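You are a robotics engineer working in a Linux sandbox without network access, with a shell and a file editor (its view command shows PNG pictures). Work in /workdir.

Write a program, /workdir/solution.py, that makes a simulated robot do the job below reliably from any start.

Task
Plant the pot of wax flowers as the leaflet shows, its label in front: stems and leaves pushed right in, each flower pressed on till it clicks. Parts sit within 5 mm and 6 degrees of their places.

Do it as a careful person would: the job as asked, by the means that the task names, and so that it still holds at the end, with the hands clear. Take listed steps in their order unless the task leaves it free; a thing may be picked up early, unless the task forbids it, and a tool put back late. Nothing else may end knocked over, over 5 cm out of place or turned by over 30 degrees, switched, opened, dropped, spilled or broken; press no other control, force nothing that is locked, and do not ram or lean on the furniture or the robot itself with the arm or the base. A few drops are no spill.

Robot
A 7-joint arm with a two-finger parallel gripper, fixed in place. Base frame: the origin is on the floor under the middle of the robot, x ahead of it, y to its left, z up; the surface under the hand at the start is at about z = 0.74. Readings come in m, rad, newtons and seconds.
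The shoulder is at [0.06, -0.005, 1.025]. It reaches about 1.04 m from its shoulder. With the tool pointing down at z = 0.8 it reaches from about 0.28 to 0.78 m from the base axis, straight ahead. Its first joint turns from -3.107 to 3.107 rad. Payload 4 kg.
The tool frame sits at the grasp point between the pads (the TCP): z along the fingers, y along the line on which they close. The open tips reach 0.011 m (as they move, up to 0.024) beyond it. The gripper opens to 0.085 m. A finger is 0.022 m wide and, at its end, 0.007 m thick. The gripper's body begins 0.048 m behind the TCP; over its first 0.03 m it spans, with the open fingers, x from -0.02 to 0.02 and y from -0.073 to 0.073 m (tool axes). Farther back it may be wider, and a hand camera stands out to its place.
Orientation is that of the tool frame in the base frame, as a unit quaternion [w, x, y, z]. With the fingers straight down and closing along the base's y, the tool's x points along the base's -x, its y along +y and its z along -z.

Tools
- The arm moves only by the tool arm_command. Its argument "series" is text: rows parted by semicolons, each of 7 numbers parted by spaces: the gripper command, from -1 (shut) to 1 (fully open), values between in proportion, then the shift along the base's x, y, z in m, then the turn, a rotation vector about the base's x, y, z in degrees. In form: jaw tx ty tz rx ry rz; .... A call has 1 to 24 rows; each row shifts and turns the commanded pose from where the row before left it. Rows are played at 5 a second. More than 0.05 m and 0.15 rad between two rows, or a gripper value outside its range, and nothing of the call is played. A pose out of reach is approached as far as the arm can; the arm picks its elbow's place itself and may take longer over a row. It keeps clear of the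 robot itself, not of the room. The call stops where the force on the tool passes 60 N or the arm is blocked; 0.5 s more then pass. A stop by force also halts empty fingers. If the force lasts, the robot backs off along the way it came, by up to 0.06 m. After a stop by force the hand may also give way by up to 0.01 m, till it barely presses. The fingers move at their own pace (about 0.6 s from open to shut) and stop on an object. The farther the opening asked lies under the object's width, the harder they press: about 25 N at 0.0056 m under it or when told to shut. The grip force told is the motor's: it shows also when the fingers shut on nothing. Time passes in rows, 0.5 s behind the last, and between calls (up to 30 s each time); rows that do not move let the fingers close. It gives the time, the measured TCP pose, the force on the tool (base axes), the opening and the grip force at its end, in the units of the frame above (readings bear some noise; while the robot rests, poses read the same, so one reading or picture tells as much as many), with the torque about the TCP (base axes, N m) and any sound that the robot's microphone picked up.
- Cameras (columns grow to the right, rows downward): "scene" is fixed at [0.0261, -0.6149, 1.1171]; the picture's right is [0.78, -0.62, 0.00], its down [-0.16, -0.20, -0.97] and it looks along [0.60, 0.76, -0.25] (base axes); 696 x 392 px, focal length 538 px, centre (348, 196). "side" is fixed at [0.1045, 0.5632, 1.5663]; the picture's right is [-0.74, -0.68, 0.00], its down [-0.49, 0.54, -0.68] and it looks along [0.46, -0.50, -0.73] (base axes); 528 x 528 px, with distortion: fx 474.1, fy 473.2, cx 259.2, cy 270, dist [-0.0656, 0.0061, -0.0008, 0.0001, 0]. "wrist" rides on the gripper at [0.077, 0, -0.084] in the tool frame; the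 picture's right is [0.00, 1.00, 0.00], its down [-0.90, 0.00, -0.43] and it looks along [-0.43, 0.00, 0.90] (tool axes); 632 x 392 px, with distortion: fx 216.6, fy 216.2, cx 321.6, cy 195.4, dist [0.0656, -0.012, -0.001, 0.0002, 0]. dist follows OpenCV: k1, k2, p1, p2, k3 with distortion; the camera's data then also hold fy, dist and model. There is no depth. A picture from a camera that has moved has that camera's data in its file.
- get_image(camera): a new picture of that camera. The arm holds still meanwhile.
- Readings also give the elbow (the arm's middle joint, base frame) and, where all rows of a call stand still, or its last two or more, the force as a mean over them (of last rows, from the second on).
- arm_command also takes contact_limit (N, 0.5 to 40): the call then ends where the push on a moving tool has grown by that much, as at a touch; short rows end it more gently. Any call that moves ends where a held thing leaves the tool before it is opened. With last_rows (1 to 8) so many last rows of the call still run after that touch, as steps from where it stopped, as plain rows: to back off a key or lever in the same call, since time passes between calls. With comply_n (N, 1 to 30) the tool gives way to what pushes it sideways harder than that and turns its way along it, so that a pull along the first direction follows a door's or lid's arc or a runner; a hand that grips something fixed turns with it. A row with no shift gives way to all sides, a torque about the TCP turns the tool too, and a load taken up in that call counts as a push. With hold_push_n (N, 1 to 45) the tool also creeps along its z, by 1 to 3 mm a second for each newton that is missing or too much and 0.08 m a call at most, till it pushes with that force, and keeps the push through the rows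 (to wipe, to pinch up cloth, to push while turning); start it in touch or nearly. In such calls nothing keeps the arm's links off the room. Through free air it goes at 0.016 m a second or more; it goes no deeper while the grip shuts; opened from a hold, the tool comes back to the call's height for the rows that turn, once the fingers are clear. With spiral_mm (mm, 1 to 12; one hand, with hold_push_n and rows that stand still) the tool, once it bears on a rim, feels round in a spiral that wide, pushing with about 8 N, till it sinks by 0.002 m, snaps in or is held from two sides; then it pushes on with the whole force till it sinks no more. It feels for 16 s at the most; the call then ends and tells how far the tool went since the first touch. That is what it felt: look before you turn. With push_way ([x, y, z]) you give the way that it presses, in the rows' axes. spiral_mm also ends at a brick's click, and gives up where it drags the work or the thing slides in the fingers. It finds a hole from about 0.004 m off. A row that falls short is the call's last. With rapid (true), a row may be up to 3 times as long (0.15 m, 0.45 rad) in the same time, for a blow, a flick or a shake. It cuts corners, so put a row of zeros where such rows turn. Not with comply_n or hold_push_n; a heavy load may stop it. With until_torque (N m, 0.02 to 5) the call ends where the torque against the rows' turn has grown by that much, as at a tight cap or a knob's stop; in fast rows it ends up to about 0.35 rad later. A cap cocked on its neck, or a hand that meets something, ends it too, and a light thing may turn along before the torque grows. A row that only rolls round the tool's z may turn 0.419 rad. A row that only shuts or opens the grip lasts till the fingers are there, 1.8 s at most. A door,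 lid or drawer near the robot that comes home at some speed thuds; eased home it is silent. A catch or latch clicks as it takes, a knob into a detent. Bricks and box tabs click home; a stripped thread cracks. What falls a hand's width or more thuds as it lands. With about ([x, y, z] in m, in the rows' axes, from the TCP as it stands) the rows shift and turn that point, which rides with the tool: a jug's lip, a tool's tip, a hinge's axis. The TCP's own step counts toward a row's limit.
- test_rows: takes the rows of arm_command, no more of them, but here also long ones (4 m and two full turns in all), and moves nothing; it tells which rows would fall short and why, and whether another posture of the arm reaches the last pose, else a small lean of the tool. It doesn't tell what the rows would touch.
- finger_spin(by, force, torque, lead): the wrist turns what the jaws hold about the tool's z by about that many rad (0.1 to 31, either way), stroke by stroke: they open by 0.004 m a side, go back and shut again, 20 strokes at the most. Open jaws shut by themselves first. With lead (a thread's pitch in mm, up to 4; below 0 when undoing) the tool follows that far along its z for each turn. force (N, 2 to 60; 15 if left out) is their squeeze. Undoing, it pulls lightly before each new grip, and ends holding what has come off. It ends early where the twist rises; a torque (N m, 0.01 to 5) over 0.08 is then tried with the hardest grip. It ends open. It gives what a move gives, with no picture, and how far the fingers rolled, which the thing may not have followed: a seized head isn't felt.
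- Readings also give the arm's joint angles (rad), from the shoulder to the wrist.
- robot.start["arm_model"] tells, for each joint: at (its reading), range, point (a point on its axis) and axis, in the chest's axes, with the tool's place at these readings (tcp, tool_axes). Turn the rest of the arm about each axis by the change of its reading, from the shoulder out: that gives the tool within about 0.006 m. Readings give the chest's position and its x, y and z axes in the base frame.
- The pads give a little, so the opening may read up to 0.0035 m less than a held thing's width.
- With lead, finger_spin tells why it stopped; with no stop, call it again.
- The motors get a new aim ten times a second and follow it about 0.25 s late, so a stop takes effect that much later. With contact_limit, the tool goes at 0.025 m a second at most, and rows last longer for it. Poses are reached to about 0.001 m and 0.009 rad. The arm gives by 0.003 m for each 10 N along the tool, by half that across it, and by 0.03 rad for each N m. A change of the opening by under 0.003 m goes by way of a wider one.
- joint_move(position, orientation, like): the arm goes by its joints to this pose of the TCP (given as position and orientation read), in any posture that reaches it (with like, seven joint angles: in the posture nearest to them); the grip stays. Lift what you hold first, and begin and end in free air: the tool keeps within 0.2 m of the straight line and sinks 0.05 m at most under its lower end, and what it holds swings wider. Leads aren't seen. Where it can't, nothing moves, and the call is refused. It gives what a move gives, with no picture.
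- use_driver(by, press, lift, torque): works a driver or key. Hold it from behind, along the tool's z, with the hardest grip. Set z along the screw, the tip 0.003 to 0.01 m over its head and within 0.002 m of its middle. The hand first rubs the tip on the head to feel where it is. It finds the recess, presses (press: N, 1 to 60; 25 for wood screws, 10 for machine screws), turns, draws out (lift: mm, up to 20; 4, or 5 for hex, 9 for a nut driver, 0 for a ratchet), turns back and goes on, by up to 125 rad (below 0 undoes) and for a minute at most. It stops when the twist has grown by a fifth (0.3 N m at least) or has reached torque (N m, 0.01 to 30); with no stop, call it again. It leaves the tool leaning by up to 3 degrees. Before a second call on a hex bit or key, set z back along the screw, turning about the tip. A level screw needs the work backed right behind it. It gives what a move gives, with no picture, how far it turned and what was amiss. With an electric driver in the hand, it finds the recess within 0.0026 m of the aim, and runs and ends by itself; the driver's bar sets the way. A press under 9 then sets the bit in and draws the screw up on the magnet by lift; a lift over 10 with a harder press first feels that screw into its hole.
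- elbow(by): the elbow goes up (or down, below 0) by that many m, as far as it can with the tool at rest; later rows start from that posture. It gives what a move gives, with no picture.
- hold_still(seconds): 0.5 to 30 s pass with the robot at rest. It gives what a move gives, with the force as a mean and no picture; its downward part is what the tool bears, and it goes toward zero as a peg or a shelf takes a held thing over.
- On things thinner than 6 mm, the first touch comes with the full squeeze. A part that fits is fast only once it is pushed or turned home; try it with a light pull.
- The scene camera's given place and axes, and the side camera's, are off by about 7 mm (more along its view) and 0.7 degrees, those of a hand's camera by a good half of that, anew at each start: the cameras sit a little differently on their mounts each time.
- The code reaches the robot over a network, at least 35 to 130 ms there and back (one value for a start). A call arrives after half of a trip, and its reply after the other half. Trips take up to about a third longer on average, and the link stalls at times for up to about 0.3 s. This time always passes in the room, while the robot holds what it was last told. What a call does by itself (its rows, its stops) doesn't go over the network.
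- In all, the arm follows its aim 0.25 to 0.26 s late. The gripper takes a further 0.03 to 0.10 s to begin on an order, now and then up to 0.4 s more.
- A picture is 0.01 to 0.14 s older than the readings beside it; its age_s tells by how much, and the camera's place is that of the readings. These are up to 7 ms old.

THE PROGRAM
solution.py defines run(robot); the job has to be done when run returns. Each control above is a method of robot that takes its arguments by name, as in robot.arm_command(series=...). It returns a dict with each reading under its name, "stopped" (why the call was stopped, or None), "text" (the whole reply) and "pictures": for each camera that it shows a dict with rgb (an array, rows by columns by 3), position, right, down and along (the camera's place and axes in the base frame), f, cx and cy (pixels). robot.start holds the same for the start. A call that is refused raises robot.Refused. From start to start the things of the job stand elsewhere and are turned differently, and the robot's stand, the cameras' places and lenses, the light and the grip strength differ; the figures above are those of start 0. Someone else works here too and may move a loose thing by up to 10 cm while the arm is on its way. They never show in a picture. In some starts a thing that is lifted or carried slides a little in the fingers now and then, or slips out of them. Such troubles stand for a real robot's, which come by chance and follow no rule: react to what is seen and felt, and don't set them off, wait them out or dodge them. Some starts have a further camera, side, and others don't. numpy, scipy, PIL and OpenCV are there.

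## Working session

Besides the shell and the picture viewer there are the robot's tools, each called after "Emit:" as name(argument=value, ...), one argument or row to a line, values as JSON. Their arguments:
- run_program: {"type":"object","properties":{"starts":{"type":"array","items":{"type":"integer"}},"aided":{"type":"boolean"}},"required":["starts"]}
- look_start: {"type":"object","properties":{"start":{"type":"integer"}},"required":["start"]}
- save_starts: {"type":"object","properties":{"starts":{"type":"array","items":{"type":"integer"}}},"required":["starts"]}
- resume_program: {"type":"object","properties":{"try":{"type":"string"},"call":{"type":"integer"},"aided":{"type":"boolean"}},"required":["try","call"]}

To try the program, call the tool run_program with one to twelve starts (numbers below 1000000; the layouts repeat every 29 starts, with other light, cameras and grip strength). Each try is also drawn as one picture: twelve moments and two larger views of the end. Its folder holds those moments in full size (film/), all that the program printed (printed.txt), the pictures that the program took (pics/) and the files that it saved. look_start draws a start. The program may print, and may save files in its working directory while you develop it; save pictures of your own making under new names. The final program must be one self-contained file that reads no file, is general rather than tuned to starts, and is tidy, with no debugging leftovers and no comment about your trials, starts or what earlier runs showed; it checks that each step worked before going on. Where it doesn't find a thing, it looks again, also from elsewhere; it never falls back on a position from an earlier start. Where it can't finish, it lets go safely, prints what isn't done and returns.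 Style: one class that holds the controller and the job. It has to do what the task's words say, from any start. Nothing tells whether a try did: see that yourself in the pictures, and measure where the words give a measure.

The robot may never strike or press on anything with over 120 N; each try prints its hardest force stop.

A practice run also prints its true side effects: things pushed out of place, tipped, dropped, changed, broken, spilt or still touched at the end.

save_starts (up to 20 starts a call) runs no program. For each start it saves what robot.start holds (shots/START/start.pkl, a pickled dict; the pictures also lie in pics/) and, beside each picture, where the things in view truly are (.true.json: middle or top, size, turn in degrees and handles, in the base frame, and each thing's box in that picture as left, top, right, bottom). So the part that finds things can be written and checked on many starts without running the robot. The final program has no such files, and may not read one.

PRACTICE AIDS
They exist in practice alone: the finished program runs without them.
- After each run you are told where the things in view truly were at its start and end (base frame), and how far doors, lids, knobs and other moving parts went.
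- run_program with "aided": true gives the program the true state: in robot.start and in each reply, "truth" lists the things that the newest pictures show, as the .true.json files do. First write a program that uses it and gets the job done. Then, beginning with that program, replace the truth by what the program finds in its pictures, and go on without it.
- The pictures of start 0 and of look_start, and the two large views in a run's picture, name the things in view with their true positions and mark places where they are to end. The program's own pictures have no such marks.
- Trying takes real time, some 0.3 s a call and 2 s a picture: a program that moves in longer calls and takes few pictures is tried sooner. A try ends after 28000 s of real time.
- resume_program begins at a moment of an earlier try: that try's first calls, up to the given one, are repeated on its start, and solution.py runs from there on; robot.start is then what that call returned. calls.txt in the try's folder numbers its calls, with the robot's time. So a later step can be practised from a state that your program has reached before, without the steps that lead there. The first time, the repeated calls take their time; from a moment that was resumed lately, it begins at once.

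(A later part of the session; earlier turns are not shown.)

```bash
cd /workdir && cat src/c_plan.py
```

```text
    # ------------------------------------------------------- shapes and clearance

    @staticmethod
    def finger_reach(opening):
        """How far the fingertips stand beyond the TCP."""
        return np.sqrt(0.0594 ** 2 - (opening / 2 - 0.005) ** 2) - 0.0354

    def hand_boxes(self, opening):
        """The hand as boxes in the tool frame: their low and their high corners."""
        tip, side = self.finger_reach(opening), opening / 2
        finger = [(0.011, side, side + 0.008, tip - 0.006, tip),
                  (0.011, side, side + 0.013, tip - 0.037, tip - 0.006),
                  (0.0135, side, side + 0.022, tip - 0.046, tip - 0.037),
                  (0.02, side - 0.002, side + 0.031, tip - 0.06, tip - 0.042),
                  (0.02, side - 0.01, max(0.047, side + 0.031), -0.05, tip - 0.058),
                  (0.02, 0.0, 0.063 + 0.24 * side, -0.095, -0.05)]
        boxes = [(-x, x, *sorted((sign * inner, sign * outer)), low, high)
                 for x, inner, outer, low, high in finger for sign in (1, -1)]
        boxes += [(-0.055, 0.038, -0.038, 0.038, -0.14, -0.08), (0.03, 0.098, -0.022, 0.022, -0.118, -0.083),
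                  (0.0, 0.08, -0.045, 0.045, -0.168, -0.138), (-0.046, 0.046, -0.046, 0.046, -0.36, -0.14)]
        return np.array(boxes)[:, ::2], np.array(boxes)[:, 1::2]

    def socket(self, name):
        """Mouth and axis of a socket."""
        bearing, distance, tilt = SOCKETS[name]
        out = level(self.pot_yaw + bearing)
        return self.pot + out * distance, out * np.sin(tilt) + UP * np.cos(tilt)

    def seat(self, kind, name):
        """Foot and axis of a part once it is home."""
        mouth, axis = self.socket(name)
        foot = mouth - axis * SOCKET_DEPTH
        if family(kind) == "head":
            foot = foot + axis * (LENGTH[stem_step(name)[0]] - PEG)
        return foot, axis

    @staticmethod
    def spheres(kind, foot, axis):
        """A part as spheres: rows of x, y, z and radius."""
        length = LENGTH[kind]
        if family(kind) == "head":
            rings = [np.c_[circle(foot + axis * height, axis, radius, 12), np.full(12, 0.006)]
                     for height, radius in ((0.006, 0.006), (0.6 * length, 0.017), (length - 0.006, 0.015))]
            return np.vstack(rings)
        along = np.arange(0.003, length, 0.006)
        if kind == "leaf":
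            radii = np.maximum(ROD, 0.016 * np.sqrt(np.clip(1 - ((along - BLADE_AT) / 0.025) ** 2, 0, 1)))
        else:
            radii = np.where(abs(along - GRIP_AT[kind]) < 0.008, COLLAR, ROD)
        return np.c_[foot + np.outer(along, axis), radii]

    def parts(self, *ignored):
        """The loose and the planted parts as spheres, but for the given loose parts or steps."""
        things = [self.spheres(part.kind, part.foot, part.axis) for part in self.loose
                  if not any(part is other for other in ignored)]
        planted = [self.spheres(step[0], *self.seat(*step)) for step in self.planted if step not in ignored]
        things += [part[part[:, 2] > self.pot[2]] for part in planted]
        return np.vstack(things + [np.empty((0, 4))])

    def obstacles(self, *ignored):
        """Everything on the table as spheres, but for the given loose parts or steps."""
        things = [self.backdrop, self.holder, self.parts(*ignored)]
        if self.pot is not None:
            for depth, radius in ((0.004, 0.056), (0.018, 0.056), (0.035, 0.05), (0.055, 0.046),
                                  (0.004, 0.04), (0.004, 0.025), (0.004, 0.01)):
                things.append(np.c_[circle(self.pot - UP * depth, UP, radius, 40), np.full(40, 0.004)])
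        return np.vstack(things)

    def clearance(self, place, axes, opening, things, held=None, tips=True):
        """Least distance of the hand, and of what it holds, from the things, the table and the walls.

        Without tips, the fingertips may touch the table.
        """
        low, high = self.hand_boxes(opening)
        load = np.empty((0, 4)) if held is None else self.spheres(held.kind, held.foot, held.axis)[::2]
        room = 0.06
        for normal, offset in [(UP, self.table), *self.walls]:
            way = normal @ axes
            extents = np.r_[np.minimum(low * way, high * way).sum(1)[0 if tips else 4:], load[:, :3] @ way - load[:, 3]]
            room = min(room, place @ normal + extents.min() - offset)
        points = (things[:, :3] - place) @ axes
        near = (np.abs(points - [0.02, 0, -0.1]) < [0.2, 0.14, 0.32]).all(1)
        points, radii = points[near], things[near, 3]
        gaps = np.maximum(np.maximum(low[:, None] - points, points - high[:, None]), 0)
        room = (np.sqrt((gaps ** 2).sum(2).min(0)) - radii).min(initial=room)
        return (cdist(points, load[:, :3]) - load[:, 3] - radii[:, None]).min(initial=room)

    @staticmethod
    def sight(eye, target, things):
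        """Least distance of the things from a line of sight."""
        way = target - eye
        share = np.clip((things[:, :3] - eye) @ way / (way @ way), 0, 1 - 0.012 / np.linalg.norm(way))
        return (np.linalg.norm(eye + np.outer(share, way) - things[:, :3], axis=1) - things[:, 3]).min(initial=1.0)

    # ------------------------------------------------------------------ planning

    @staticmethod
    def tool_pose(hold, foot, axis, across):
        """Tool pose that gives a held part this foot and axis, the fingers closing along across."""
        axes = frame(axis, across) @ frame(hold.axis, ACROSS).T
        return foot - axes @ hold.foot, axes

    def holding(self, part, lean, across, at):
        """The hold at that distance from the foot, as deep in the fingers as the table allows.

        The part's foot leans toward the camera by lean.
        """
        axis = -np.array([np.sin(lean), 0.0, np.cos(lean)])
        hold = SimpleNamespace(kind=part.kind, foot=UP * 0.011 - axis * at, axis=axis, at=at)
        place, axes = self.tool_pose(hold, part.foot, part.axis, across)
        tips = place[2] + axes[2, 2] * self.finger_reach(WIDTH[family(part.kind)]) - 0.011 * abs(axes[2, 0])
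        hold.foot += axes[2] * min(0.0, tips - self.table)
        return hold

    def approaches(self, hold, foot, axis, sides, way, stations, things, target):
        """Rates the straight approaches to a pose, one for each closing direction in sides.

        Stations are pairs of distance back along way and opening; from the last
        one the camera has to see the target.
        """
        things = things[np.linalg.norm(things[:, :3] - foot, axis=1) < 0.45]
        found = []
        for across in sides:
            place, axes = self.tool_pose(hold, foot, axis, across)
            if axes[2, 2] > 0.1:
                continue
            for wrist in (1, -1):
                postures = [self.inverse(place + way * back, axes, wrist) for back, _ in stations]
                if any(joints is None for joints in postures) or np.ptp(postures, axis=0).max() > 1.2:
                    continue
                room = min(self.clearance(place + way * back, axes, opening, things, tips=False)
                           for back, opening in stations)
                if room < 0.001:
                    break
                view = self.sight(place + way * stations[-1][0] + axes @ CAMERA_AT, target, things)
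                cost = (4 * max(0, 1 - room / 0.02) ** 2 + 3 * np.clip(1 - view / 0.012, 0, 1)
                        + max(4 * max(0, 0.3 - self.play(q)) + 4 * max(0, 0.4 - abs(q[5]))
                              + 3 * max(0, 0.6 - q[3]) for q in postures))
                found.append(SimpleNamespace(cost=cost, room=room, joints=postures[-1], across=across,
                                             hold=hold, back=stations[-1][0], opening=stations[0][1]))
        return found

    @staticmethod
    def sides(axis, lean):
        """The closing directions to try on a part that stands or lies with this axis."""
        if abs(axis[2]) > 0.9:
            return circle(np.zeros(3), axis, 1.0, 36)
        return [unit(np.cross(UP, axis)) * (1 if lean >= 0 else -1)]

    def reaches(self, hold, foot, axis, things, opening=None):
        """Ways to come down on a loose part in this pose, or to set it down so."""
        stations = [(back, opening or TAKING[family(hold.kind)]) for back in (0.003, 0.025, 0.05, 0.075)]
        return self.approaches(hold, foot, axis, self.sides(axis, -hold.axis[0]), UP, stations, things,
                               foot + axis * hold.at)

    @staticmethod
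    def skewed(part, at, skew):
        """A lying part as it is once fingers that close askew on it have turned it."""
        axis = turn(UP * skew) @ part.axis
        return loose_part(part.kind, part.foot + (part.axis - axis) * at, axis)

    def picks(self, part, things, lean, at, skew=0.0):
        """Ways to take a loose part at that distance from its foot."""
        part = self.skewed(part, at, skew)
        hold = self.holding(part, lean, self.sides(part.axis, lean)[0], at)
        opening = TAKING[family(part.kind)] + 0.022 * abs(skew) + 0.028 * (part.kind == "leaf" and at > 0.07)
        ways = self.reaches(hold, part.foot, part.axis, things, opening)
        for way in ways:
            way.skew = skew
        return ways

    def fittings(self, hold, name):
        """Ways to bring a held part to its seat."""
        foot, axis = self.seat(hold.kind, name)
        if family(hold.kind) == "head":
            backs, things, target = (0.0, 0.015, 0.03, 0.055), self.obstacles(stem_step(name)), foot
        else:
            backs = (LEAF_SHORT if hold.kind == "leaf" else 0.0, 0.03, 0.045, 0.075)
            things, target = self.obstacles(), self.socket(name)[0] + axis * 0.003
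        return self.approaches(hold, foot, axis, circle(np.zeros(3), axis, 1.0, 36), axis,
                               [(back, LEAVING[family(hold.kind)]) for back in backs], things, target)

    def effort(self, goal, start=None):
        """Cost of going to a posture from another, or from the present one."""
        start = self.joints if start is None else start
        return 0.25 * np.abs(goal - start).max() + 0.5 * (goal[5] * start[5] < 0)

    def easiest(self, ways):
        if not ways:
            raise Setback("there is no room for the hand")
        return min(ways, key=lambda way: way.cost + self.effort(way.joints))

    def pairs(self, picks, sequels):
        """Each pick with the cost of it and of its best sequel."""
        return [(pick.cost + self.effort(pick.joints)
                 + min(way.cost + self.effort(way.joints, pick.joints) for way in sequels), pick)
                for pick in picks if sequels]

    def plan(self, part, name):
        """The best way to pick a part such that it can be fitted in the same hold, or None."""
        if not part.steady:
            return None
        leans, rated = (0, 10, 20, 30, 40) if part.axis[2] > 0.9 else (40, 45, 50), []
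        for lean in leans:
            picks = self.picks(part, self.obstacles(part), lean * DEG, GRIP_AT[part.kind])
            if picks:
                rated += [(cost + 0.03 * (lean - leans[0]), pick)
                          for cost, pick in self.pairs(picks, self.fittings(picks[0].hold, name))]
        return min(rated, key=lambda pair: pair[0])[1] if rated else None

    def resting_places(self, part, name, near):
        """Poses on open table that bring a part closer to being fitted, the handiest first."""
        things = self.obstacles(part)
        spots = self.bare[cKDTree(things[:, :2]).query(self.bare[:, :2])[0] > 0.04 + LENGTH[part.kind] / 3]
        spots = spots[np.linalg.norm(spots[:, :2] - self.pot[:2], axis=1) > 0.17]
        awkward = np.abs(np.linalg.norm(spots[:, :2] - self.shoulder[:2], axis=1) - 0.55)
        spots = spots[np.argsort(np.linalg.norm(spots - near, axis=1) + 2 * awkward)]
        for spot, swing in product(spots[:150:6], (0, 45, -45, 90, -90)):
            axis, height = -level(self.outward(spot) + swing * DEG), RESTING[family(part.kind)]
            if family(part.kind) == "head" and part.axis[2] > -0.5:
                axis, height = UP, LENGTH[part.kind] / 2
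            rest = loose_part(part.kind, spot + UP * height - axis * LENGTH[part.kind] / 2, axis,
                              steady=family(part.kind) != "head" or axis[2] > 0.9)
            if not rest.steady or self.plan(rest, name):
                yield rest

    def plan_detour(self, part, name):
        """A pick for a part that cannot be fitted from where it lies, and where to set it down; or None."""
        things, usual, picks = self.obstacles(part), GRIP_AT[part.kind], []
        rod = family(part.kind) != "head"
        places = [usual * share for share in (1, 0.7, 0.45, 0.2)] + [BLADE_AT] * (part.kind == "leaf")
        for at, skew in product(places, np.arange(-2, 3) * 20 * DEG) if rod else [(usual, 0.0)]:
            turned = self.skewed(part, at, skew)
            load = self.spheres(part.kind, turned.foot, turned.axis)
            on_blade = part.kind == "leaf" and at == usual
            if skew and (on_blade or (cdist(load[:, :3], things[:, :3]) - load[:, 3:]).min() < 0.008):
                continue
            for lean in range(-150, 151, 15):
                for way in self.picks(part, things, lean * DEG, at, skew):
                    way.cost += rod * 0.005 * abs(abs(lean) - 90) + 15 * abs(at - usual) + 1.5 * abs(skew)
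                    picks.append(way)
        picks = sorted(picks, key=lambda way: way.cost)[:40]
        for rest in self.resting_places(part, name, part.foot) if picks else ():
            rated = [pair for pick in picks
                     for pair in self.pairs([pick], self.reaches(pick.hold, rest.foot, rest.axis, things))]
            if rated:
                return min(rated, key=lambda pair: pair[0])[1], rest
        return None

    def camera_pose(self, target, distance, heading, pitch):
        """Tool pose in which the camera looks at a target, along a heading and down by pitch."""
        along = level(heading) * np.cos(pitch) - UP * np.sin(pitch)
        axes = frame(along, level(heading + np.pi / 2)) @ turn(ACROSS * CAMERA_PITCH)
        return target - along * distance - axes @ CAMERA_AT, axes

    def viewpoint(self, target, distance, heading, pitch):
        """Goes where the camera has about this view; tells whether such a place was free."""
        things = self.obstacles()
        for farther, steeper in ((0, 0), (0.03, 0), (0, 12), (0.06, 0), (0.04, 12), (0.1, 10), (0, -12), (0.05, -20)):
            place, axes = self.camera_pose(target, distance + farther, heading, pitch + steeper * DEG)
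            postures = [q for q in (self.inverse(place, axes, 1), self.inverse(place, axes, -1)) if q is not None]
            if postures and self.clearance(place, axes, self.opening, things, self.held) > 0.03:
                with suppress(NoWay):
                    self.travel(min(postures, key=self.effort))
                    return True
        return False
```

```bash
cd /workdir && cat src/e_job.py
```

```text
    # ------------------------------------------------------------------ handling

    def rise(self, height, way=None):
        """Backs out along a straight line, also when a first try is cut short."""
        goal = self.tcp + (self.way_out if way is None else way) * height
        if not self.slide(goal, step=0.015):
            self.slide(goal, step=0.015)

    def check_grip(self):
        if self.state["width"] < 0.4 * WIDTH[family(self.held.kind)]:
            kind, self.held, self.stale = self.held.kind, None, True
            raise Setback(f"the {kind} is not in the hand")

    def pick(self, part, way):
        """Takes a loose part, looking at it again all the way down."""
        self.grip(way.opening)
        self.travel(way.joints)
        for back in (0.035, 0.008):
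            self.track(part)
            taken = self.skewed(part, way.hold.at, way.skew)
            place, axes = self.tool_pose(way.hold, taken.foot, taken.axis, way.across)
            self.settle(place + UP * back, axes, within=0.002 if back > 0.01 else 0.0012)
        for force in (2.5, 4):
            self.slide(place - UP * 0.003 * (part.axis[2] < 0.9), axes, step=0.003, contact_limit=force)
            if self.tcp[2] - place[2] < 0.005:
                break
        else:
            part.steady, part.views = False, []
            raise Setback(f"the fingers met something above the {part.kind}")
        self.track(part, strict=False)
        taken = self.skewed(part, way.hold.at, way.skew)
        hold = SimpleNamespace(kind=part.kind, at=way.hold.at, axis=unit(taken.axis @ self.axes * [1, 0, 1]),
                               foot=(taken.foot - self.tcp) @ self.axes * [1, 0, 1])
        self.grip(0.0)
        self.loose, self.held = [other for other in self.loose if other is not part], hold
        self.check_grip()
        hold.view, hold.first_axis = self.look(), hold.axis
        if part.kind == "leaf":
            self.fit_rod(hold.view, sliding=True, swinging=False)
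        self.rise(0.075, part.axis if self.sunk(part) else UP)
        self.check_grip()

    def press(self, place, axes, way, force, beyond=0.004):
        """Pushes along -way toward a pose till it meets that force; tells how far short it is."""
        self.slide(place - way * beyond, axes, step=0.004, contact_limit=force)
        self.check_grip()
        return (self.tcp - place) @ way

    def set_down(self, rest):
        """Lays the held part on the table."""
        hold = self.held
        way = self.easiest(self.reaches(hold, rest.foot, rest.axis, self.obstacles()))
        self.travel(way.joints)
        self.check_grip()
        place, axes = self.tool_pose(hold, rest.foot, rest.axis, way.across)
        self.slide(place + UP * 0.02, axes, step=0.01, contact_limit=3)
        for force in (2, 4, 6):
            if self.press(place, axes, UP, force, beyond=0.012) < 0.003:
                break
        self.held = None
        self.grip(max(TAKING[family(hold.kind)], self.state["width"] + 0.012))
        self.loose.append(loose_part(hold.kind, rest.foot, rest.axis))
        self.rise(0.075)

    def put_away(self):
        """Lays down a part that could not be fitted; a stem or leaf as flat as the hold allows."""
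        self.check_grip()
        kind, things = self.held.kind, self.obstacles()
        name = next(step[1] for step in STEPS if step[0] == kind and step not in self.planted)
        rests = list(islice(self.resting_places(loose_part(kind, self.tcp, UP), name, self.tcp), 15))
        for tilt, rest in product((0, 15, 30, 45), rests):
            rest = loose_part(kind, rest.foot, unit(rest.axis + UP * np.tan(tilt * DEG)))
            if self.reaches(self.held, rest.foot, rest.axis, things):
                self.stale |= tilt > 0
                return self.set_down(rest)
        raise Setback(f"there is no place to lay the {kind} down")

    def move_aside(self, part, way, rest):
        self.pick(part, way)
        self.set_down(rest)

    def drag(self, part):
        """Draws a part into the open that the fingers cannot get round, with their tips pressed on it."""
        things, load = self.obstacles(part), self.spheres(part.kind, part.foot, part.axis)
        along = BLADE_AT if part.kind == "leaf" else GRIP_AT[part.kind]

        def top():
            return part.foot + part.axis * along + UP * RESTING[family(part.kind)]

        def freedom(shift):
            rooms = [(cdist(load[:, :3] + shift * share, things[:, :3]) - load[:, 3:]).min() for share in (0.2, 1)]
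            return 3 * rooms[0] + min(rooms[1], 0.06) - np.linalg.norm(self.bare - top() - shift, axis=1).min()

        shift, ways = max(circle(np.zeros(3), UP, 0.05, 16), key=freedom), []
        for lean, across, wrist in product((0.0, 0.45, 1.0), circle(np.zeros(3), UP, 1.0, 24), (1, -1)):
            axes = frame(-UP - unit(shift) * lean, across)
            back = UP * 0.011 * abs(axes[2, 0]) - axes[:, 2] * self.finger_reach(0.002)
            joints = self.inverse(top() + back + UP * 0.05, axes, wrist)
            room = min(self.clearance(top() + back + step, axes, 0.002, things, tips=False)
                       for step in (UP * 0.05, UP * 0.02, 0 * UP, shift / 2, shift))
            if joints is not None and room > 0:
                cost = 4 * max(0, 1 - room / 0.01) + lean
                ways.append(SimpleNamespace(cost=cost, joints=joints, axes=axes, back=back))
        self.stale = True
        way = self.easiest(ways)
        self.grip(0.002)
        self.travel(way.joints)
        self.track(part)
        self.settle(top() + way.back + UP * 0.012, way.axes)
        if not self.slide(top() + way.back - UP * 0.012, way.axes, step=0.003, contact_limit=3):
            self.command([np.zeros(6)] * 4 + [np.r_[shift, 0, 0, 0] / 12] * 12, hold_push_n=6, push_way=[0, 0, -1])
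        self.rise(0.075)

    def observe(self):
        """Measures the pot and the hold again; gives the view."""
        view = self.look()
        self.check_grip()
        self.track_pot(view)
        self.track_hold(view)
        return view

    def hover(self, name):
        """Brings the held part over its seat, first high enough to see whether the pot is still there."""
        self.travel(self.lifted(self.easiest(self.fittings(self.held, name)).joints, 0.06))
        self.observe()
        way = self.easiest(self.fittings(self.held, name))
        self.travel(way.joints)
        self.way_out = self.socket(name)[1]
        return way

    def insert(self, name):
        """Sets the held stem or leaf into its socket and lets go."""
        kind = self.held.kind
        way = self.hover(name)
        short, beyond, within = (LEAF_SHORT, 0.0, 0.004) if kind == "leaf" else (0.0, 0.004, 0.008)
        for miss in ROD_NUDGES:
            for gap in (0.015, 0.005):
                self.observe()
                foot, axis = self.seat(kind, name)
                place, axes = self.tool_pose(self.held, foot, axis, way.across)
                place += frame(axis, way.across) @ miss
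                self.settle(place + axis * (SOCKET_DEPTH + gap), axes, within=0.002 if gap > 0.005 else 0.0009)
            if any(self.press(place + axis * short, axes, axis, force, beyond) < within for force in (3, 5)):
                break
            self.slide(place + axis * (SOCKET_DEPTH + 0.02), axes, step=0.01)
        else:
            raise Setback(f"the {kind} did not find its socket")
        if short:
            self.track_pot(self.look())
        elif self.press(place, axes, axis, 8, beyond=0.01) < -0.008:
            raise Setback(f"the {kind} did not meet the bottom of its socket")
        self.held = None
        self.grip(LEAVING[family(kind)])
        if short:
            self.leave_leaf(axis)
        self.rise(way.back - short)

    def leave_leaf(self, axis):
        """Draws the open fingers from under a leaf's blade, square to its stalk, so that they do not lift it out."""
        back, things = -self.axes[:, 2], self.obstacles()
        ways = [unit(back - axis * (back @ axis) * share) for share in (1.0, 0.7, 0.4)]
        ways = [way for way in ways if self.clearance(self.tcp + way * 0.025, self.axes, self.opening, things) > 0.005]
        self.rise(0.025, ways[0] if ways else back)
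        self.rise(0.025, back)

    def snap_on(self, place, axes, axis):
        """Presses the held head down; tells whether it clicked. One that sticks is let go to right itself."""
        clicks = self.clicks
        for force in (4, 6, 8, 14):
            if abs(self.press(place, axes, axis, force, beyond=0.008)) > 0.003 or self.clicks > clicks:
                break
            if force in (6, 8):
                self.grip(LEAVING["head"])
                self.grip(0.0)
        return self.clicks > clicks

    def crown(self, name, views):
        """Presses the held head onto its stem, which these views show, till it clicks; then lets go."""
        kind = self.held.kind
        way = self.hover(name)
        for miss in HEAD_NUDGES:
            views.append(self.observe())
            foot, axis = self.seat(kind, name)
            place, axes = self.tool_pose(self.held, self.stem_top(views, name) - axis * PEG, axis, way.across)
            place += frame(axis, way.across) @ miss
            self.settle(place + axis * (PEG + 0.005), axes, within=0.0009)
            if self.snap_on(place, axes, axis):
                break
            views = []
            self.slide(place + axis * way.back, axes, step=0.01)
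        else:
            raise Setback(f"the {kind} did not click")
        place, axes = self.tool_pose(self.held, foot, axis, way.across)
        self.slide(place + axis * ((self.tcp - place) @ axis), axes)
        self.held = None
        self.grip(LEAVING["head"])
        self.rise(way.back)

    def square(self, name):
        """Tells whether a leaf is home and faces the front. If not, pinches its blade, turns it and pushes it in."""
        normal, proud = self.measure_blade(name)
        foot, axis = self.seat("leaf", name)
        front = level(self.pot_yaw - np.pi / 2)
        normal = normal * np.sign(normal @ front)
        error = np.arctan2(np.cross(normal, front) @ axis, normal @ front)
        self.debug("blade error", name, error / DEG, proud)
        if name in self.pushed and abs(error) < 4 * DEG and proud < 0.003:
            return True
        things, ways = self.obstacles(("leaf", name)), []
        for lean, share, side, above in product((0, 10, 20, -10), (0, 0.25, 0.5), (1, -1), (0.075, 0.045)):
            along = -np.array([np.sin(lean * DEG), 0.0, np.cos(lean * DEG)])
            hold = SimpleNamespace(kind="leaf", foot=UP * 0.018 - along * 0.104, axis=along)
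            opening = 0.02 + 0.022 * abs(np.sin(share * error))
            backs = (0.0, 0.02, 0.04, above)
            first, last = (self.approaches(hold, foot, axis, [side * across], axis, [(back, width) for back in backs],
                                           things, foot + axis * 0.1)
                           for across, width in ((turn(axis * share * error) @ normal, opening), (front, 0.018)))
            for way, end in product(first, last):
                if np.abs(way.joints - end.joints).max() < 2:
                    way.cost += end.cost + 0.02 * abs(lean) + 3 * abs(share * error) - 40 * above
                    way.opening, way.end = opening, end.across
                    ways.append(way)
        way = self.easiest(ways)
        self.grip(way.opening)
        self.travel(way.joints)
        self.way_out = axis
        self.track_pot(self.look())
        foot, axis = self.seat("leaf", name)
        place, axes = self.tool_pose(way.hold, foot, axis, way.across)
        self.settle(place + axis * 0.04, axes)
        self.slide(place, axes, step=0.005, contact_limit=4)
        self.grip(0.0)
        place, axes = self.tool_pose(way.hold, foot, axis, way.end)
        self.slide(place + axis * ((self.tcp - place) @ axis), axes)
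        self.slide(place - axis * 0.018, axes, step=0.003, contact_limit=4)
        self.grip(0.018)
        self.rise(way.back)
        self.pushed.add(name)
        return False

    def beside_pot(self):
        """The obstacles other than the pot."""
        things = self.obstacles()
        outside = np.linalg.norm(things[:, :2] - self.pot[:2], axis=1) > RIM_OUTER
        return things[outside | (things[:, 2] < self.table + 0.012)]

    def move_pot(self, amount, shift):
        """Turns and shifts the empty pot on the table with the fingertips pressed on its soil."""
        self.grip(0.078)
        over, things, ways = UP * (self.finger_reach(self.opening) - SOIL_DEPTH), self.beside_pot(), []
        for side, wrist in product((1, -1), repeat=2):
            axes = frame(-UP, level(self.pot_yaw + side * np.pi / 2))
            joints = self.inverse(self.pot + over + UP * 0.05, axes, wrist)
            room = min(self.clearance(self.pot + over + shift * share, turn(UP * amount * share) @ axes,
                                      self.opening, things) for share in np.linspace(0, 1, 8))
            if joints is not None and abs(joints[6] + amount) < 2.9 and room > 0:
                ways.append(SimpleNamespace(cost=4 * max(0, 1 - room / 0.02), joints=joints, axes=axes))
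        way = self.easiest(ways)
        self.travel(way.joints)
        self.track_pot(self.look())
        self.settle(self.pot + over + UP * 0.008, way.axes)
        self.track_pot(self.look())
        if self.slide(self.pot + over - UP * 0.008, way.axes, step=0.003, contact_limit=3):
            raise Setback("the fingers did not meet the soil")
        count = min(int(max(abs(amount) / 0.14, np.linalg.norm(shift) / 0.005)) + 1, 20)
        self.command([np.zeros(6)] * 4 + [np.r_[shift, UP * amount] / count] * count, hold_push_n=22)
        self.grip(0.085)
        self.rise(0.07)
        self.pot, self.pot_yaw = self.pot + shift, self.pot_yaw + amount
        self.measure_pot()

    # ------------------------------------------------------------------- the job

    def can_shift(self, shift):
        """Whether the pot keeps clear of other things if it is shifted so."""
        things = self.beside_pot()
        radii = things[:, 3] + np.where(things[:, 2] < self.table + 0.012, 0.046, RIM_OUTER)
        rooms = cdist((self.pot + np.outer(np.linspace(0, 1, 5), shift))[:, :2], things[:, :2]) - radii
        return (rooms >= np.minimum(rooms[0], 0.01)).all()

    def make_room(self):
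        """Moves a leaf away from the pot while that is empty and can itself give way; tells whether none is near."""
        for leaf in self.loose:
            middle = leaf.foot + leaf.axis * GRIP_AT["leaf"]
            if leaf.kind == "leaf" and np.linalg.norm((middle - self.pot)[:2]) < 0.13:
                self.make_sure_of(leaf)
                detour = self.plan_detour(leaf, "left")
                shift = max(filter(self.can_shift, circle(np.zeros(3), UP, 0.04, 24)),
                            key=lambda shift: np.linalg.norm(self.pot + shift - middle), default=None)
                cramped = detour is None or detour[0].cost > 3
                if cramped and shift is not None and np.linalg.norm(self.pot - self.home) < 0.02:
                    self.move_pot(0.0, shift)
                elif detour is not None:
                    self.move_aside(leaf, *detour)
                else:
                    continue
                return False
        return True

    def face_label(self):
        """Tells whether the pot is at home and within reach, its label toward the robot; if not, moves it so."""
        error = wrap(np.arctan2(self.pot[1], self.pot[0]) - np.pi / 2 - self.pot_yaw)
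        beyond = max(0.0, np.linalg.norm((self.home - self.shoulder)[:2]) - POT_REACH)
        shift = (self.home - level(self.outward(self.home)) * beyond - self.pot) * [1, 1, 0]
        shift = next(filter(self.can_shift, np.outer([1, 0.75, 0.5, 0], shift)))
        if abs(error) < 6 * DEG and np.linalg.norm(shift) < 0.015:
            return True
        self.move_pot(np.clip(1.06 * error, -110 * DEG, 110 * DEG), shift)
        return False

    def make_sure_of(self, part):
        if not part.steady and not part.views:
            self.inspect(part)

    def choose(self, kind, name):
        """The nearest loose part of this kind that can be fitted from where it lies; if none can, the nearest."""
        parts = sorted((part for part in self.loose if part.kind == kind),
                       key=lambda part: np.linalg.norm(part.foot - self.socket(name)[0]))
        if not parts:
            self.stale = True
            raise Setback(f"the {kind} was not seen")
        for part in parts:
            self.make_sure_of(part)
            way = self.plan(part, name)
            if way is not None:
                return part, way
        return parts[0], None

    def fit(self, kind, name):
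        """Fits a part, or lays it where it can be taken better."""
        head = family(kind) == "head"
        part, way = self.choose(kind, name)
        if way is None:
            detour = self.plan_detour(part, name)
            if detour is None and self.sunk(part):
                self.lose(part, "is out of the hand's reach")
            return self.drag(part) if detour is None else self.move_aside(part, *detour)
        views = self.verify(stem_step(name)) if head else []
        self.pick(part, self.plan(part, name) if head else way)
        if abs(self.state["width"] / WIDTH[family(kind)] - 1) > 0.3:
            raise Setback(f"the {kind} is not held as planned")
        self.track_hold(self.look())
        try:
            self.crown(name, views) if head else self.insert(name)
        except Setback:
            # A stem or leaf that has left the fingers over its socket may have dropped into it.
            over_socket = np.linalg.norm(self.tcp - self.socket(name)[0]) < GRIP_AT[kind] + 0.07
            if head or self.held is not None or not over_socket:
                raise
            self.rise(0.075)
        self.planted.append((kind, name))
        if kind != "leaf":
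            self.verify((kind, name), [self.look()])

    def carry_out(self, kind, name):
        """Works on a step; tells whether it is done."""
        if stem_step(name) not in self.planted:
            self.pushed.discard(name)
            self.fit(*stem_step(name))
        elif (kind, name) not in self.planted:
            self.fit(kind, name)
        return (kind, name) in self.planted and (kind != "leaf" or self.square(name))

    def audit(self):
        """Looks once more whether every flower is in its place."""
        views = self.views_of(self.pot + UP * 0.08, 0.22, ((250, 60), (180, 65), (110, 60), (40, 60)), count=4)
        for step in STEPS:
            if family(step[0]) == "head" and step in self.planted:
                self.verify(step, views)
        return True

    def recover(self):
        """Finds what was lost and empties the hand."""
        if self.pot_lost and self.pot is not None:
            self.place_pot(self.seek_pot())
            self.measure_pot()
        if self.held is not None:
            self.put_away()

    def persist(self, task, *details):
        """Repeats a task till it tells that it is done, putting right what went wrong; tells whether it was."""
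        for _ in range(TRIES):
            try:
                self.recover()
                if self.stale:
                    self.survey()
                if task(*details):
                    return True
            except self.troubles as trouble:
                print(f"Setback: {trouble}.")
                self.debug("setback", trouble)
                if self.tcp[2] < self.table + 0.3:
                    self.rise(0.06)
        return False

    def plant(self):
        """Does the job as far as it can; gives what is left undone."""
        if not (self.persist(self.make_room) or self.pot is not None) or not self.persist(self.face_label):
            return ["the pot is not turned with its label in front", "nothing is planted"]
        for _ in range(2):
            for index, step in enumerate(STEPS):
                if not self.persist(self.carry_out, *step):
                    return [f"{kind} ({name})" for kind, name in STEPS[index:]]
            self.persist(self.audit)
            if len(self.planted) == len(STEPS):
                return []
        return [f"{kind} ({name})" for kind, name in STEPS if (kind, name) not in self.planted]

    def work(self):
        undone = self.plant()
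        for _ in range(3):
            try:
                if self.held is not None:
                    self.put_away()
                self.travel(self.lifted(self.joints, max(0.0, self.table + 0.35 - self.tcp[2])))
                break
            except self.troubles as trouble:
                print(f"Setback: {trouble}.")
        print(f"Not done: {'; '.join(undone)}." if undone else "The pot is planted.")
```

```bash
cd /workdir && cat dev/harness.py; cat dev/sm.sh; wc -l runs/041_start20*/log.txt
```

```text
import pickle,builtins,time,traceback,inspect
_log=open('log.txt','w')
def log(*a): builtins.print(*a,file=_log,flush=True)
def print(*a): log('##',*a)
np.set_printoptions(precision=4,suppress=True,linewidth=200)
NAMES={'red rose head':'red head','pink peony head':'pink head','orange succulent head':'orange head','blue blossom head':'blue head','white daisy head':'white head','leaf pick':'leaf'}
def mm(v): return '['+' '.join('%.1f'%(x*1000) for x in v)+']'
class Rec:
    def __init__(s,robot):
        s.r=robot; s.start=robot.start; s.Refused=robot.Refused; s.f=open('replies.pkl','wb'); s.n=0; s.pics=0; s.put('start',{},robot.start)
    def put(s,name,k,o):
        if isinstance(o,dict) and o.get('pictures'): o=dict(o,pictures={c:{a:b for a,b in p.items() if a!='rgb'} for c,p in o['pictures'].items()})
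        pickle.dump((name,k,o),s.f); s.f.flush()
    def __getattr__(s,name):
        def call(**k):
            s.n+=1; s.pics+=name=='get_image'
            try: o=getattr(s.r,name)(**k)
            except s.Refused as e: s.put(name,k,str(e)); log('  refused',name,str(e)[:80]); raise
            s.put(name,k,o); return o
        return call
class Logged(Florist):
    T=[]; known={}
    def look(s):
        v=super().look(); v.n=s.robot.pics; s.T=[dict(t,kind=NAMES.get(t['name'],t['name'])) for t in s.state.get('truth') or []]
        s.seen=getattr(s,'seen',[])[-40:]+[s.T]
        return v
    def near(s,kind,c,back=1):
        for T in [sum(s.seen[-back:],[])]:
            L=[t for t in T if t['kind']==kind]
            if L: return min(L,key=lambda t:np.linalg.norm(t['centre']-c))
    def err(s,kind,foot,axis,back=1,F=np.eye(3)):
        c=foot+axis*LENGTH[kind]/2; t=s.near(kind,c,back)
        if t is None: return '(no truth)'
        d=c-t['centre']; tl=np.degrees(np.arccos(np.clip(axis[2],-1,1)))
        return '%s%s tilt %.0f/%.0f'%('!!' if np.linalg.norm(d)>0.005 or abs(tl-t['tilt'])>8 else '',mm(d@F),tl,t['tilt'])+(' yaw %.0f'%(wrap(np.arctan2(axis[1],axis[0])+np.pi/2-t['yaw']*DEG)/DEG) if t['tilt']>45 else '')
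    def poterr(s,p,y):
        L=[t for t in s.T if 'clay' in t['name']]
        return '(no truth)' if not L else '%s %.1f'%(mm(p-np.r_[L[0]['centre'][:2],0.8133]),wrap(y-L[0]['yaw']*DEG)/DEG)
    def at(s): return 't%.0f c%d p%d'%(s.state['time_s'],s.robot.n,s.robot.pics)
    def take(s,r):
        super().take(r); st=s.state['stopped']
        if st and 'as was asked' not in st: log('  !! stop',s.at(),st[:90])
        H=[l for l in s.state['text'].split('\n') if 'heard' in l]
        if H: log('  ',s.at(),H)
    def swing(s,g):
        super().swing(g)
        if np.abs(s.joints-g).max()>0.2 and abs(g[1])>0.1: log('  !! posture off',g,s.joints)
    def find_parts(s,V):
        r=super().find_parts(V); log(' found',len(s.loose),r,s.at(),len(V),'views')
        for p in s.loose:
            e=s.err(p.kind,p.foot,p.axis,len(V))
            if '!!' in e or len(s.planted): log('   ',p.kind,p.steady,p.foot.round(3),e)
        return r
    def debug(s,tag,*a):
        if tag=='pot fit': log('  pot fit',s.poterr(a[0],a[1]*DEG),a[2],mm(a[3]),s.at())
        elif tag=='pot tracked': log('    pot %s %.2f'%(s.poterr(a[0].place,np.arctan2(a[0].axes[1,0],a[0].axes[0,0])),a[1]),s.at())
        elif tag=='inspected': log('  inspected',a[0].kind,a[0].steady,s.err(a[0].kind,a[0].foot,a[0].axis),'%.2f'%a[1],a[2],s.at())
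        elif tag=='tracked': log('    tracked',s.err(a[0].kind,a[0].foot,a[0].axis,1,s.axes),'%.2f moved %.1f'%(a[1],a[2]*1000),s.at())
        elif tag=='hold': log('    hold %.2f slide %.0f swing %.0f'%(a[0],a[1]*1000,a[2]),a[3].round(1))
        elif tag=='drift': log('    drift %.1f %.2f'%a)
        elif tag in('verify','stem top','blade'):
            st,b,su=a[:3]
            if b is not None:
                f,ax=s.seat(*st); F=s.axes if tag=='stem top' else frame(ax,level(s.pot_yaw+SOCKETS[st[1]][0]+np.pi/2))
                log('   ',tag,st[0],'%.2f'%su,'top off',mm((b.place-f+(b.axes[:,2]-ax)*LENGTH[st[0]])@F),'err',s.err(st[0],b.place,b.axes[:,2],1,F),s.at())
        elif tag=='blade error':
            f,ax=s.seat('leaf',a[0]); t=s.near('leaf',f+ax*.06)
            log('  blade error %.1f proud %.1f'%(a[1],a[2]*1000),t and ('true yaw %.0f'%(wrap(2*(t['yaw']*DEG-s.pot_yaw))/2/DEG),mm((t['centre']-f-ax*.059)@frame(ax,ACROSS))))
        elif tag in('inside','label','pot score'): log('   ',tag,np.round(a,2))
        elif tag in('leaflet','holder'): log('   ',tag,'%.2f'%a[0])
        elif tag=='setback': log('  ',s.at())
    def inhand(s):
        h=s.held; t=s.near(h.kind,s.tcp); dr=''
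        if t is not None:
            c=(t['centre']-s.tcp)@s.axes; tl=t['tilt']-np.degrees(np.arccos(np.clip((s.axes@h.first_axis)[2],-1,1)))
            if not hasattr(h,'c0'): h.c0=c
            if np.linalg.norm(c-h.c0)>0.002 or abs(tl)>4: dr='TRUE DRIFT %s %.0f'%(mm(c-h.c0),tl)
        log('    inhand',s.err(h.kind,s.tcp+s.axes@h.foot,s.axes@h.axis,1,s.axes),'w',s.state['width'],dr)
    def track_hold(s,v):
        try: super().track_hold(v)
        finally: s.inhand()
    def rise(s,*a):
        if s.held is not None and not hasattr(s.held,'c0') and hasattr(s.held,'view'):
            t=s.near(s.held.kind,s.tcp)
            if t is not None: s.held.c0=(t['centre']-s.tcp)@s.axes
        super().rise(*a)
    def pick(s,part,w):
        log(part.kind,s.at(),'lean %.0f'%(np.arctan2(-w.hold.axis[0],-w.hold.axis[2])/DEG),'at %.3f skew %.0f room %.1f cost %.1f'%(w.hold.at,w.skew/DEG,w.room*1000,w.cost)); super().pick(part,w)
    def set_down(s,r): log('  set down',r.foot.round(3),r.axis.round(2),s.at()); super().set_down(r)
    def move_pot(s,a,sh): log('move pot %.0f'%(a/DEG),mm(sh),s.at()); super().move_pot(a,sh)
    def hover(s,name):
        w=super().hover(name); log('  fit',name,'room %.1f cost %.1f'%(w.room*1000,w.cost)); return w
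    def press(s,p,R,a,F,*q,**k):
        e0=s.tcp-p+(s.axes-R)@s.held.foot; r=super().press(p,R,a,F,*q,**k); e=s.tcp-p+(s.axes-R)@s.held.foot; f=frame(a,R[:,1]); log('  press',F,mm(e0@f),mm(e@f),s.state['ft_force'],bool(s.state['stopped'])); return r

def run(robot):
    s=Logged(Rec(robot))
    try: s.work(); log('END',s.at())
    except Exception: log(traceback.format_exc()); builtins.print('CRASH')
#!/bin/bash
for d in /workdir/runs/$1_*; do echo "== ${d##*/} presses: $(grep -c '^  press' $d/log.txt)"; grep -E '##|!!|refused|DRIFT|END|Error|found.*False' $d/log.txt | grep -v 'The pot is planted' | cut -c1-130 | uniq | head -${2:-14}; done
   412 runs/041_start2017/log.txt
   276 runs/041_start2018/log.txt
   394 runs/041_start2019/log.txt
   368 runs/041_start2020/log.txt
   162 runs/041_start2021/log.txt
   285 runs/041_start2022/log.txt
  1897 total
```

```bash
cd /workdir && grep -n "DROP" runs/041_start2018/log.txt; sed -n '150,276p' runs/041_start2018/log.txt | cut -c1-150
```

```text
57:!! DROP medium stem from pot [0.   0.1  0.24] t184 c134 p48
81:!! DROP medium stem from pot [0.03 0.16 0.13] t292 c198 p68
192:!! DROP pink head from pot [-0.06 -0.04  0.18] t658 c451 p141
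271:!! DROP pink head from pot [0.05 0.16 0.33] t1262 c812 p220
    hold 0.89 slide 1 swing -2 [-1.1 -0.2  1. ]
    inhand [-0.1 -0.0 1.2] tilt 1/0 w 0.0131 
    pot [-0.2 -1.0 -0.2] 0.2 0.82 t520 c357 p115
    hold 0.74 slide 0 swing -17 [ 0.  -0.1 -0. ]
    inhand [-0.3 -0.0 1.1] tilt 14/13 w 0.0131 
  fit front right room 18.7 cost 0.0
    pot [-0.5 -0.6 -0.2] 0.1 0.85 t524 c361 p116
    hold 0.89 slide 1 swing -1 [-0.5 -0.2 -0.8]
    inhand [-0.1 0.1 -0.2] tilt 15/13 w 0.0131 
    pot [-0.5 -1.0 -0.2] -0.0 0.83 t525 c363 p117
    hold 0.92 slide 1 swing -1 [ 0.2 -0.2  0.6]
    inhand [-0.3 0.1 0.0] tilt 14/13 w 0.0131 
  press 3 [0.6 0.0 37.0] [0.5 0.3 -0.3] [0.2, -0.8, 0.3] True
  press 8 [0.5 0.3 -0.3] [0.8 -0.6 -0.4] [0.5, -0.1, 0.2] True
    verify short stem 0.83 top off [1.4 0.1 -0.9] err [-0.6 -0.0 -0.9] tilt 15/16 t534 c370 p118
  inspected blue head True [-0.5 0.3 0.0] tilt 0/0 0.96 3 t557 c380 p121
    verify short stem 0.89 top off [1.8 0.5 -0.2] err [-0.4 0.2 -0.3] tilt 15/16 t571 c387 p123
blue head t571 c387 p123 lean 0 at 0.018 skew 0 room 23.7 cost 0.0
    tracked [-0.4 0.5 0.0] tilt 0/0 0.95 moved 0.2 t577 c391 p124
    tracked [-0.2 0.7 0.0] tilt 0/0 0.96 moved 0.4 t578 c393 p125
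    tracked [-0.8 0.9 0.0] tilt 0/0 0.92 moved 0.7 t581 c397 p126
    drift 0.0 0.92
    inhand [-0.5 1.9 0.4] tilt 0/0 w 0.0429 
    pot [-0.3 -0.8 -0.2] -0.0 0.84 t587 c403 p129
    drift 0.1 0.71
    inhand [-0.5 2.3 -0.1] tilt 14/14 w 0.0429 
  fit front right room 21.2 cost 0.0
    pot [-0.3 -0.6 -0.2] -0.1 0.89 t590 c406 p130
    drift 0.1 0.72
    inhand [0.2 1.9 0.1] tilt 14/14 w 0.0429 
    stem top short stem 0.93 top off [2.4 0.1 0.1] err [-0.5 -0.2 0.2] tilt 16/16 t590 c406 p130
   t594 c410 p130 ['heard: snap']
  press 4 [-0.9 0.6 11.1] [2.0 0.9 0.8] [-0.5, 0.6, 0.9] True
    verify blue head 0.92 top off [1.5 -0.2 -0.7] err [-0.9 -0.4 -1.4] tilt 15/16 t597 c414 p131
  inspected pink head True [0.7 -0.4 0.0] tilt 0/0 0.95 3 t621 c427 p134
    verify short stem 0.88 top off [2.2 0.8 0.2] err [-0.9 0.1 0.1] tilt 16/15 t640 c435 p136
pink head t640 c435 p136 lean 0 at 0.019 skew 0 room 26.1 cost 0.0
    tracked [0.4 -0.7 -0.0] tilt 0/0 0.95 moved 0.1 t648 c440 p137
    tracked [0.6 -0.3 -0.0] tilt 0/0 0.96 moved 0.5 t649 c442 p138
    tracked [0.3 -0.4 -0.0] tilt 0/0 0.92 moved 0.3 t652 c446 p139
    drift 0.7 0.76
    inhand [0.2 1.1 0.9] tilt 0/3 w 0.0444 
!! DROP pink head from pot [-0.06 -0.04  0.18] t658 c451 p141
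   t659 c452 p141 ['heard: thud']
## Setback: the pink head is not in the hand.
   t661 c454 p141
    pot score [0.44 0.06]
    leaflet 0.85
    holder 0.82
 found 6 True t697 c482 p153 12 views
    leaf True [0.715 0.251 0.745] [1.4 0.1 0.0] tilt 90/90 yaw -0
    leaf True [0.48  0.237 0.745] [0.9 0.2 0.0] tilt 90/90 yaw -0
    pink head False [0.387 0.105 0.74 ] !![2.3 -1.2 1.0] tilt 0/170 yaw -89
    orange head False [ 0.439 -0.245  0.74 ] [0.7 0.9 0.0] tilt 0/0
    red head False [ 0.785 -0.091  0.74 ] [1.8 0.1 0.5] tilt 0/0
    white head False [ 0.548 -0.117  0.74 ] [1.4 -1.1 0.0] tilt 0/0
  pot fit [-0.2 -0.7 -0.2] 1.5 [0.86 0.78 0.8  0.85] [1.6 -5.0 2.0 5.5 -0.8 2.2] t724 c495 p157
  inspected pink head False [-0.3 -0.1 -0.2] tilt 167/170 yaw -114 0.93 3 t744 c505 p160
pink head t744 c505 p160 lean 120 at 0.019 skew 0 room 11.3 cost 0.8
    tracked [-1.8 -0.2 1.7] tilt 171/170 yaw -105 0.93 moved 2.4 t760 c513 p161
    tracked [-2.0 -0.3 2.6] tilt 172/170 yaw -105 0.91 moved 3.3 t762 c515 p162
    tracked [-1.8 -0.2 2.5] tilt 173/170 yaw -100 0.88 moved 3.1 t765 c519 p163
  set down [0.546 0.281 0.762] [-0.87 -0.5  -0.  ] t768 c522 p164
  refused joint_move it found no way there; nothing moved
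  press 2 [-0.6 -0.5 19.4] [-0.0 1.2 0.0] [-0.2, -1.5, 0.9] True
  inspected pink head False [-1.0 0.4 0.1] tilt 170/170 yaw -142 0.98 3 t818 c550 p167
pink head t818 c550 p167 lean -135 at 0.019 skew 0 room 21.8 cost 0.0
    tracked [-0.1 0.4 1.7] tilt 169/170 yaw -120 0.97 moved 1.7 t828 c556 p168
    tracked [-0.6 0.6 0.5] tilt 170/170 yaw -119 0.95 moved 1.0 t829 c558 p169
    tracked [-2.0 0.8 1.4] tilt 169/170 yaw -119 0.97 moved 2.0 t832 c562 p170
  set down [0.526 0.286 0.762] [ 0.5  -0.87 -0.  ] t836 c565 p171
  press 2 [-1.1 0.4 20.3] [0.3 -0.9 1.5] [-0.2, 0.1, 0.9] True
  inspected pink head False [0.0 -0.4 0.9] tilt 143/143 yaw 106 0.98 3 t877 c585 p174
pink head t877 c585 p174 lean 105 at 0.019 skew 0 room 14.7 cost 0.3
    tracked [-0.9 0.6 0.2] tilt 140/143 yaw 108 0.96 moved 1.7 t888 c591 p175
    tracked [-1.0 0.4 0.5] tilt 140/143 yaw 107 0.94 moved 1.9 t889 c593 p176
    tracked [-1.3 0.5 0.7] tilt 141/143 yaw 108 0.96 moved 2.2 t893 c598 p177
  set down [0.546 0.281 0.762] [-0.87 -0.5  -0.  ] t897 c601 p178
  press 2 [0.8 -0.9 19.2] [-0.4 -0.0 2.2] [0.3, 0.7, 0.5] True
  inspected pink head False [-0.8 -0.1 -0.2] tilt 169/170 yaw -108 0.96 3 t935 c622 p181
pink head t935 c622 p181 lean 135 at 0.019 skew 0 room 15.4 cost 0.2
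    tracked [-1.7 -0.9 0.9] tilt 171/170 yaw -111 0.95 moved 1.8 t953 c630 p182
    tracked [-2.2 -0.5 1.0] tilt 170/170 yaw -117 0.97 moved 2.2 t954 c632 p183
    tracked [-2.4 -0.4 0.9] tilt 170/170 yaw -121 0.97 moved 2.2 t956 c635 p184
  set down [0.526 0.286 0.762] [ 0.5  -0.87 -0.  ] t960 c638 p185
  press 2 [0.1 0.1 19.6] [1.1 0.1 -1.1] [-0.2, -0.9, 0.5] True
  inspected pink head False [1.2 -0.7 0.1] tilt 167/170 yaw -115 0.93 3 t1011 c664 p188
pink head t1011 c664 p188 lean 135 at 0.019 skew 0 room 22.4 cost 0.0
    tracked [-0.9 -0.3 1.9] tilt 170/170 yaw -123 0.95 moved 2.2 t1022 c669 p189
    tracked [-1.2 -0.3 1.7] tilt 169/170 yaw -116 0.98 moved 2.3 t1024 c671 p190
    tracked [-1.3 -0.1 1.8] tilt 170/170 yaw -117 0.96 moved 2.5 t1026 c674 p191
  set down [0.526 0.286 0.762] [ 0.5  -0.87 -0.  ] t1029 c677 p192
  refused joint_move it found no way there; nothing moved
  press 2 [1.0 -0.9 19.3] [-0.8 0.4 2.0] [-0.7, 0.8, 0.8] True
  inspected pink head False [0.3 -0.5 0.7] tilt 143/143 yaw 111 0.91 3 t1065 c696 p195
pink head t1065 c696 p195 lean 120 at 0.019 skew 0 room 16.7 cost 0.1
    tracked [-1.0 0.1 1.2] tilt 141/143 yaw 109 0.94 moved 2.3 t1073 c700 p196
    tracked [-1.7 0.3 1.8] tilt 142/143 yaw 109 0.93 moved 3.1 t1074 c702 p197
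    tracked [-1.1 0.6 1.5] tilt 146/143 yaw 109 0.89 moved 2.6 t1077 c705 p198
  set down [0.546 0.281 0.762] [-0.87 -0.5  -0.  ] t1080 c708 p199
  press 2 [0.9 -0.8 20.1] [-0.7 -1.0 0.2] [-1.0, 0.1, 0.3] True
  inspected pink head False [-0.4 -0.0 0.0] tilt 171/170 yaw -106 0.95 3 t1117 c729 p202
pink head t1117 c729 p202 lean -135 at 0.019 skew 0 room 14.4 cost 0.3
    tracked [-0.2 0.5 0.9] tilt 169/170 yaw -126 0.94 moved 0.7 t1127 c735 p203
    tracked [-0.3 0.4 0.3] tilt 169/170 yaw -125 0.95 moved 0.7 t1128 c737 p204
    tracked [-1.6 0.6 1.2] tilt 169/170 yaw -126 0.97 moved 2.0 t1131 c740 p205
  set down [0.526 0.286 0.762] [ 0.5  -0.87 -0.  ] t1134 c743 p206
  press 2 [0.4 -0.5 20.7] [-0.3 0.0 -0.2] [-0.8, 1.3, -0.4] True
  inspected pink head False [0.5 -1.2 -0.1] tilt 168/170 yaw -113 0.92 3 t1176 c763 p209
pink head t1176 c763 p209 lean 135 at 0.019 skew 0 room 20.7 cost 0.0
    tracked [-0.9 0.0 1.7] tilt 170/170 yaw -121 0.95 moved 1.9 t1187 c767 p210
    tracked [-1.3 0.1 2.2] tilt 170/170 yaw -119 0.97 moved 2.7 t1188 c769 p211
    tracked [-1.2 -0.1 2.2] tilt 169/170 yaw -119 0.97 moved 2.4 t1191 c773 p212
  set down [0.526 0.286 0.762] [ 0.5  -0.87 -0.  ] t1194 c776 p213
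  press 2 [0.0 -0.3 18.7] [0.1 -0.5 2.1] [0.3, -0.1, 0.6] True
  inspected pink head False [-0.5 -0.4 -0.2] tilt 171/170 yaw -137 0.91 3 t1232 c793 p216
pink head t1232 c793 p216 lean 120 at 0.019 skew 0 room 17.8 cost 0.3
    tracked [-2.1 -0.3 2.2] tilt 174/170 yaw -123 0.90 moved 3.1 t1250 c801 p217
    tracked [-2.4 -0.2 2.2] tilt 174/170 yaw -124 0.88 moved 3.2 t1252 c804 p218
    tracked [-2.5 -0.2 2.0] tilt 172/170 yaw -123 0.88 moved 3.0 t1255 c807 p219
  set down [0.546 0.281 0.762] [-0.87 -0.5  -0.  ] t1258 c810 p220
!! DROP pink head from pot [0.05 0.16 0.33] t1262 c812 p220
   t1263 c813 p220 ['heard: thud']
## Setback: the pink head is not in the hand.
   t1266 c815 p220
## Not done: pink head (front left); white head (back right); orange head (back left); red head (centre); leaf (left); leaf (right).
END t1266 c815 p220
```

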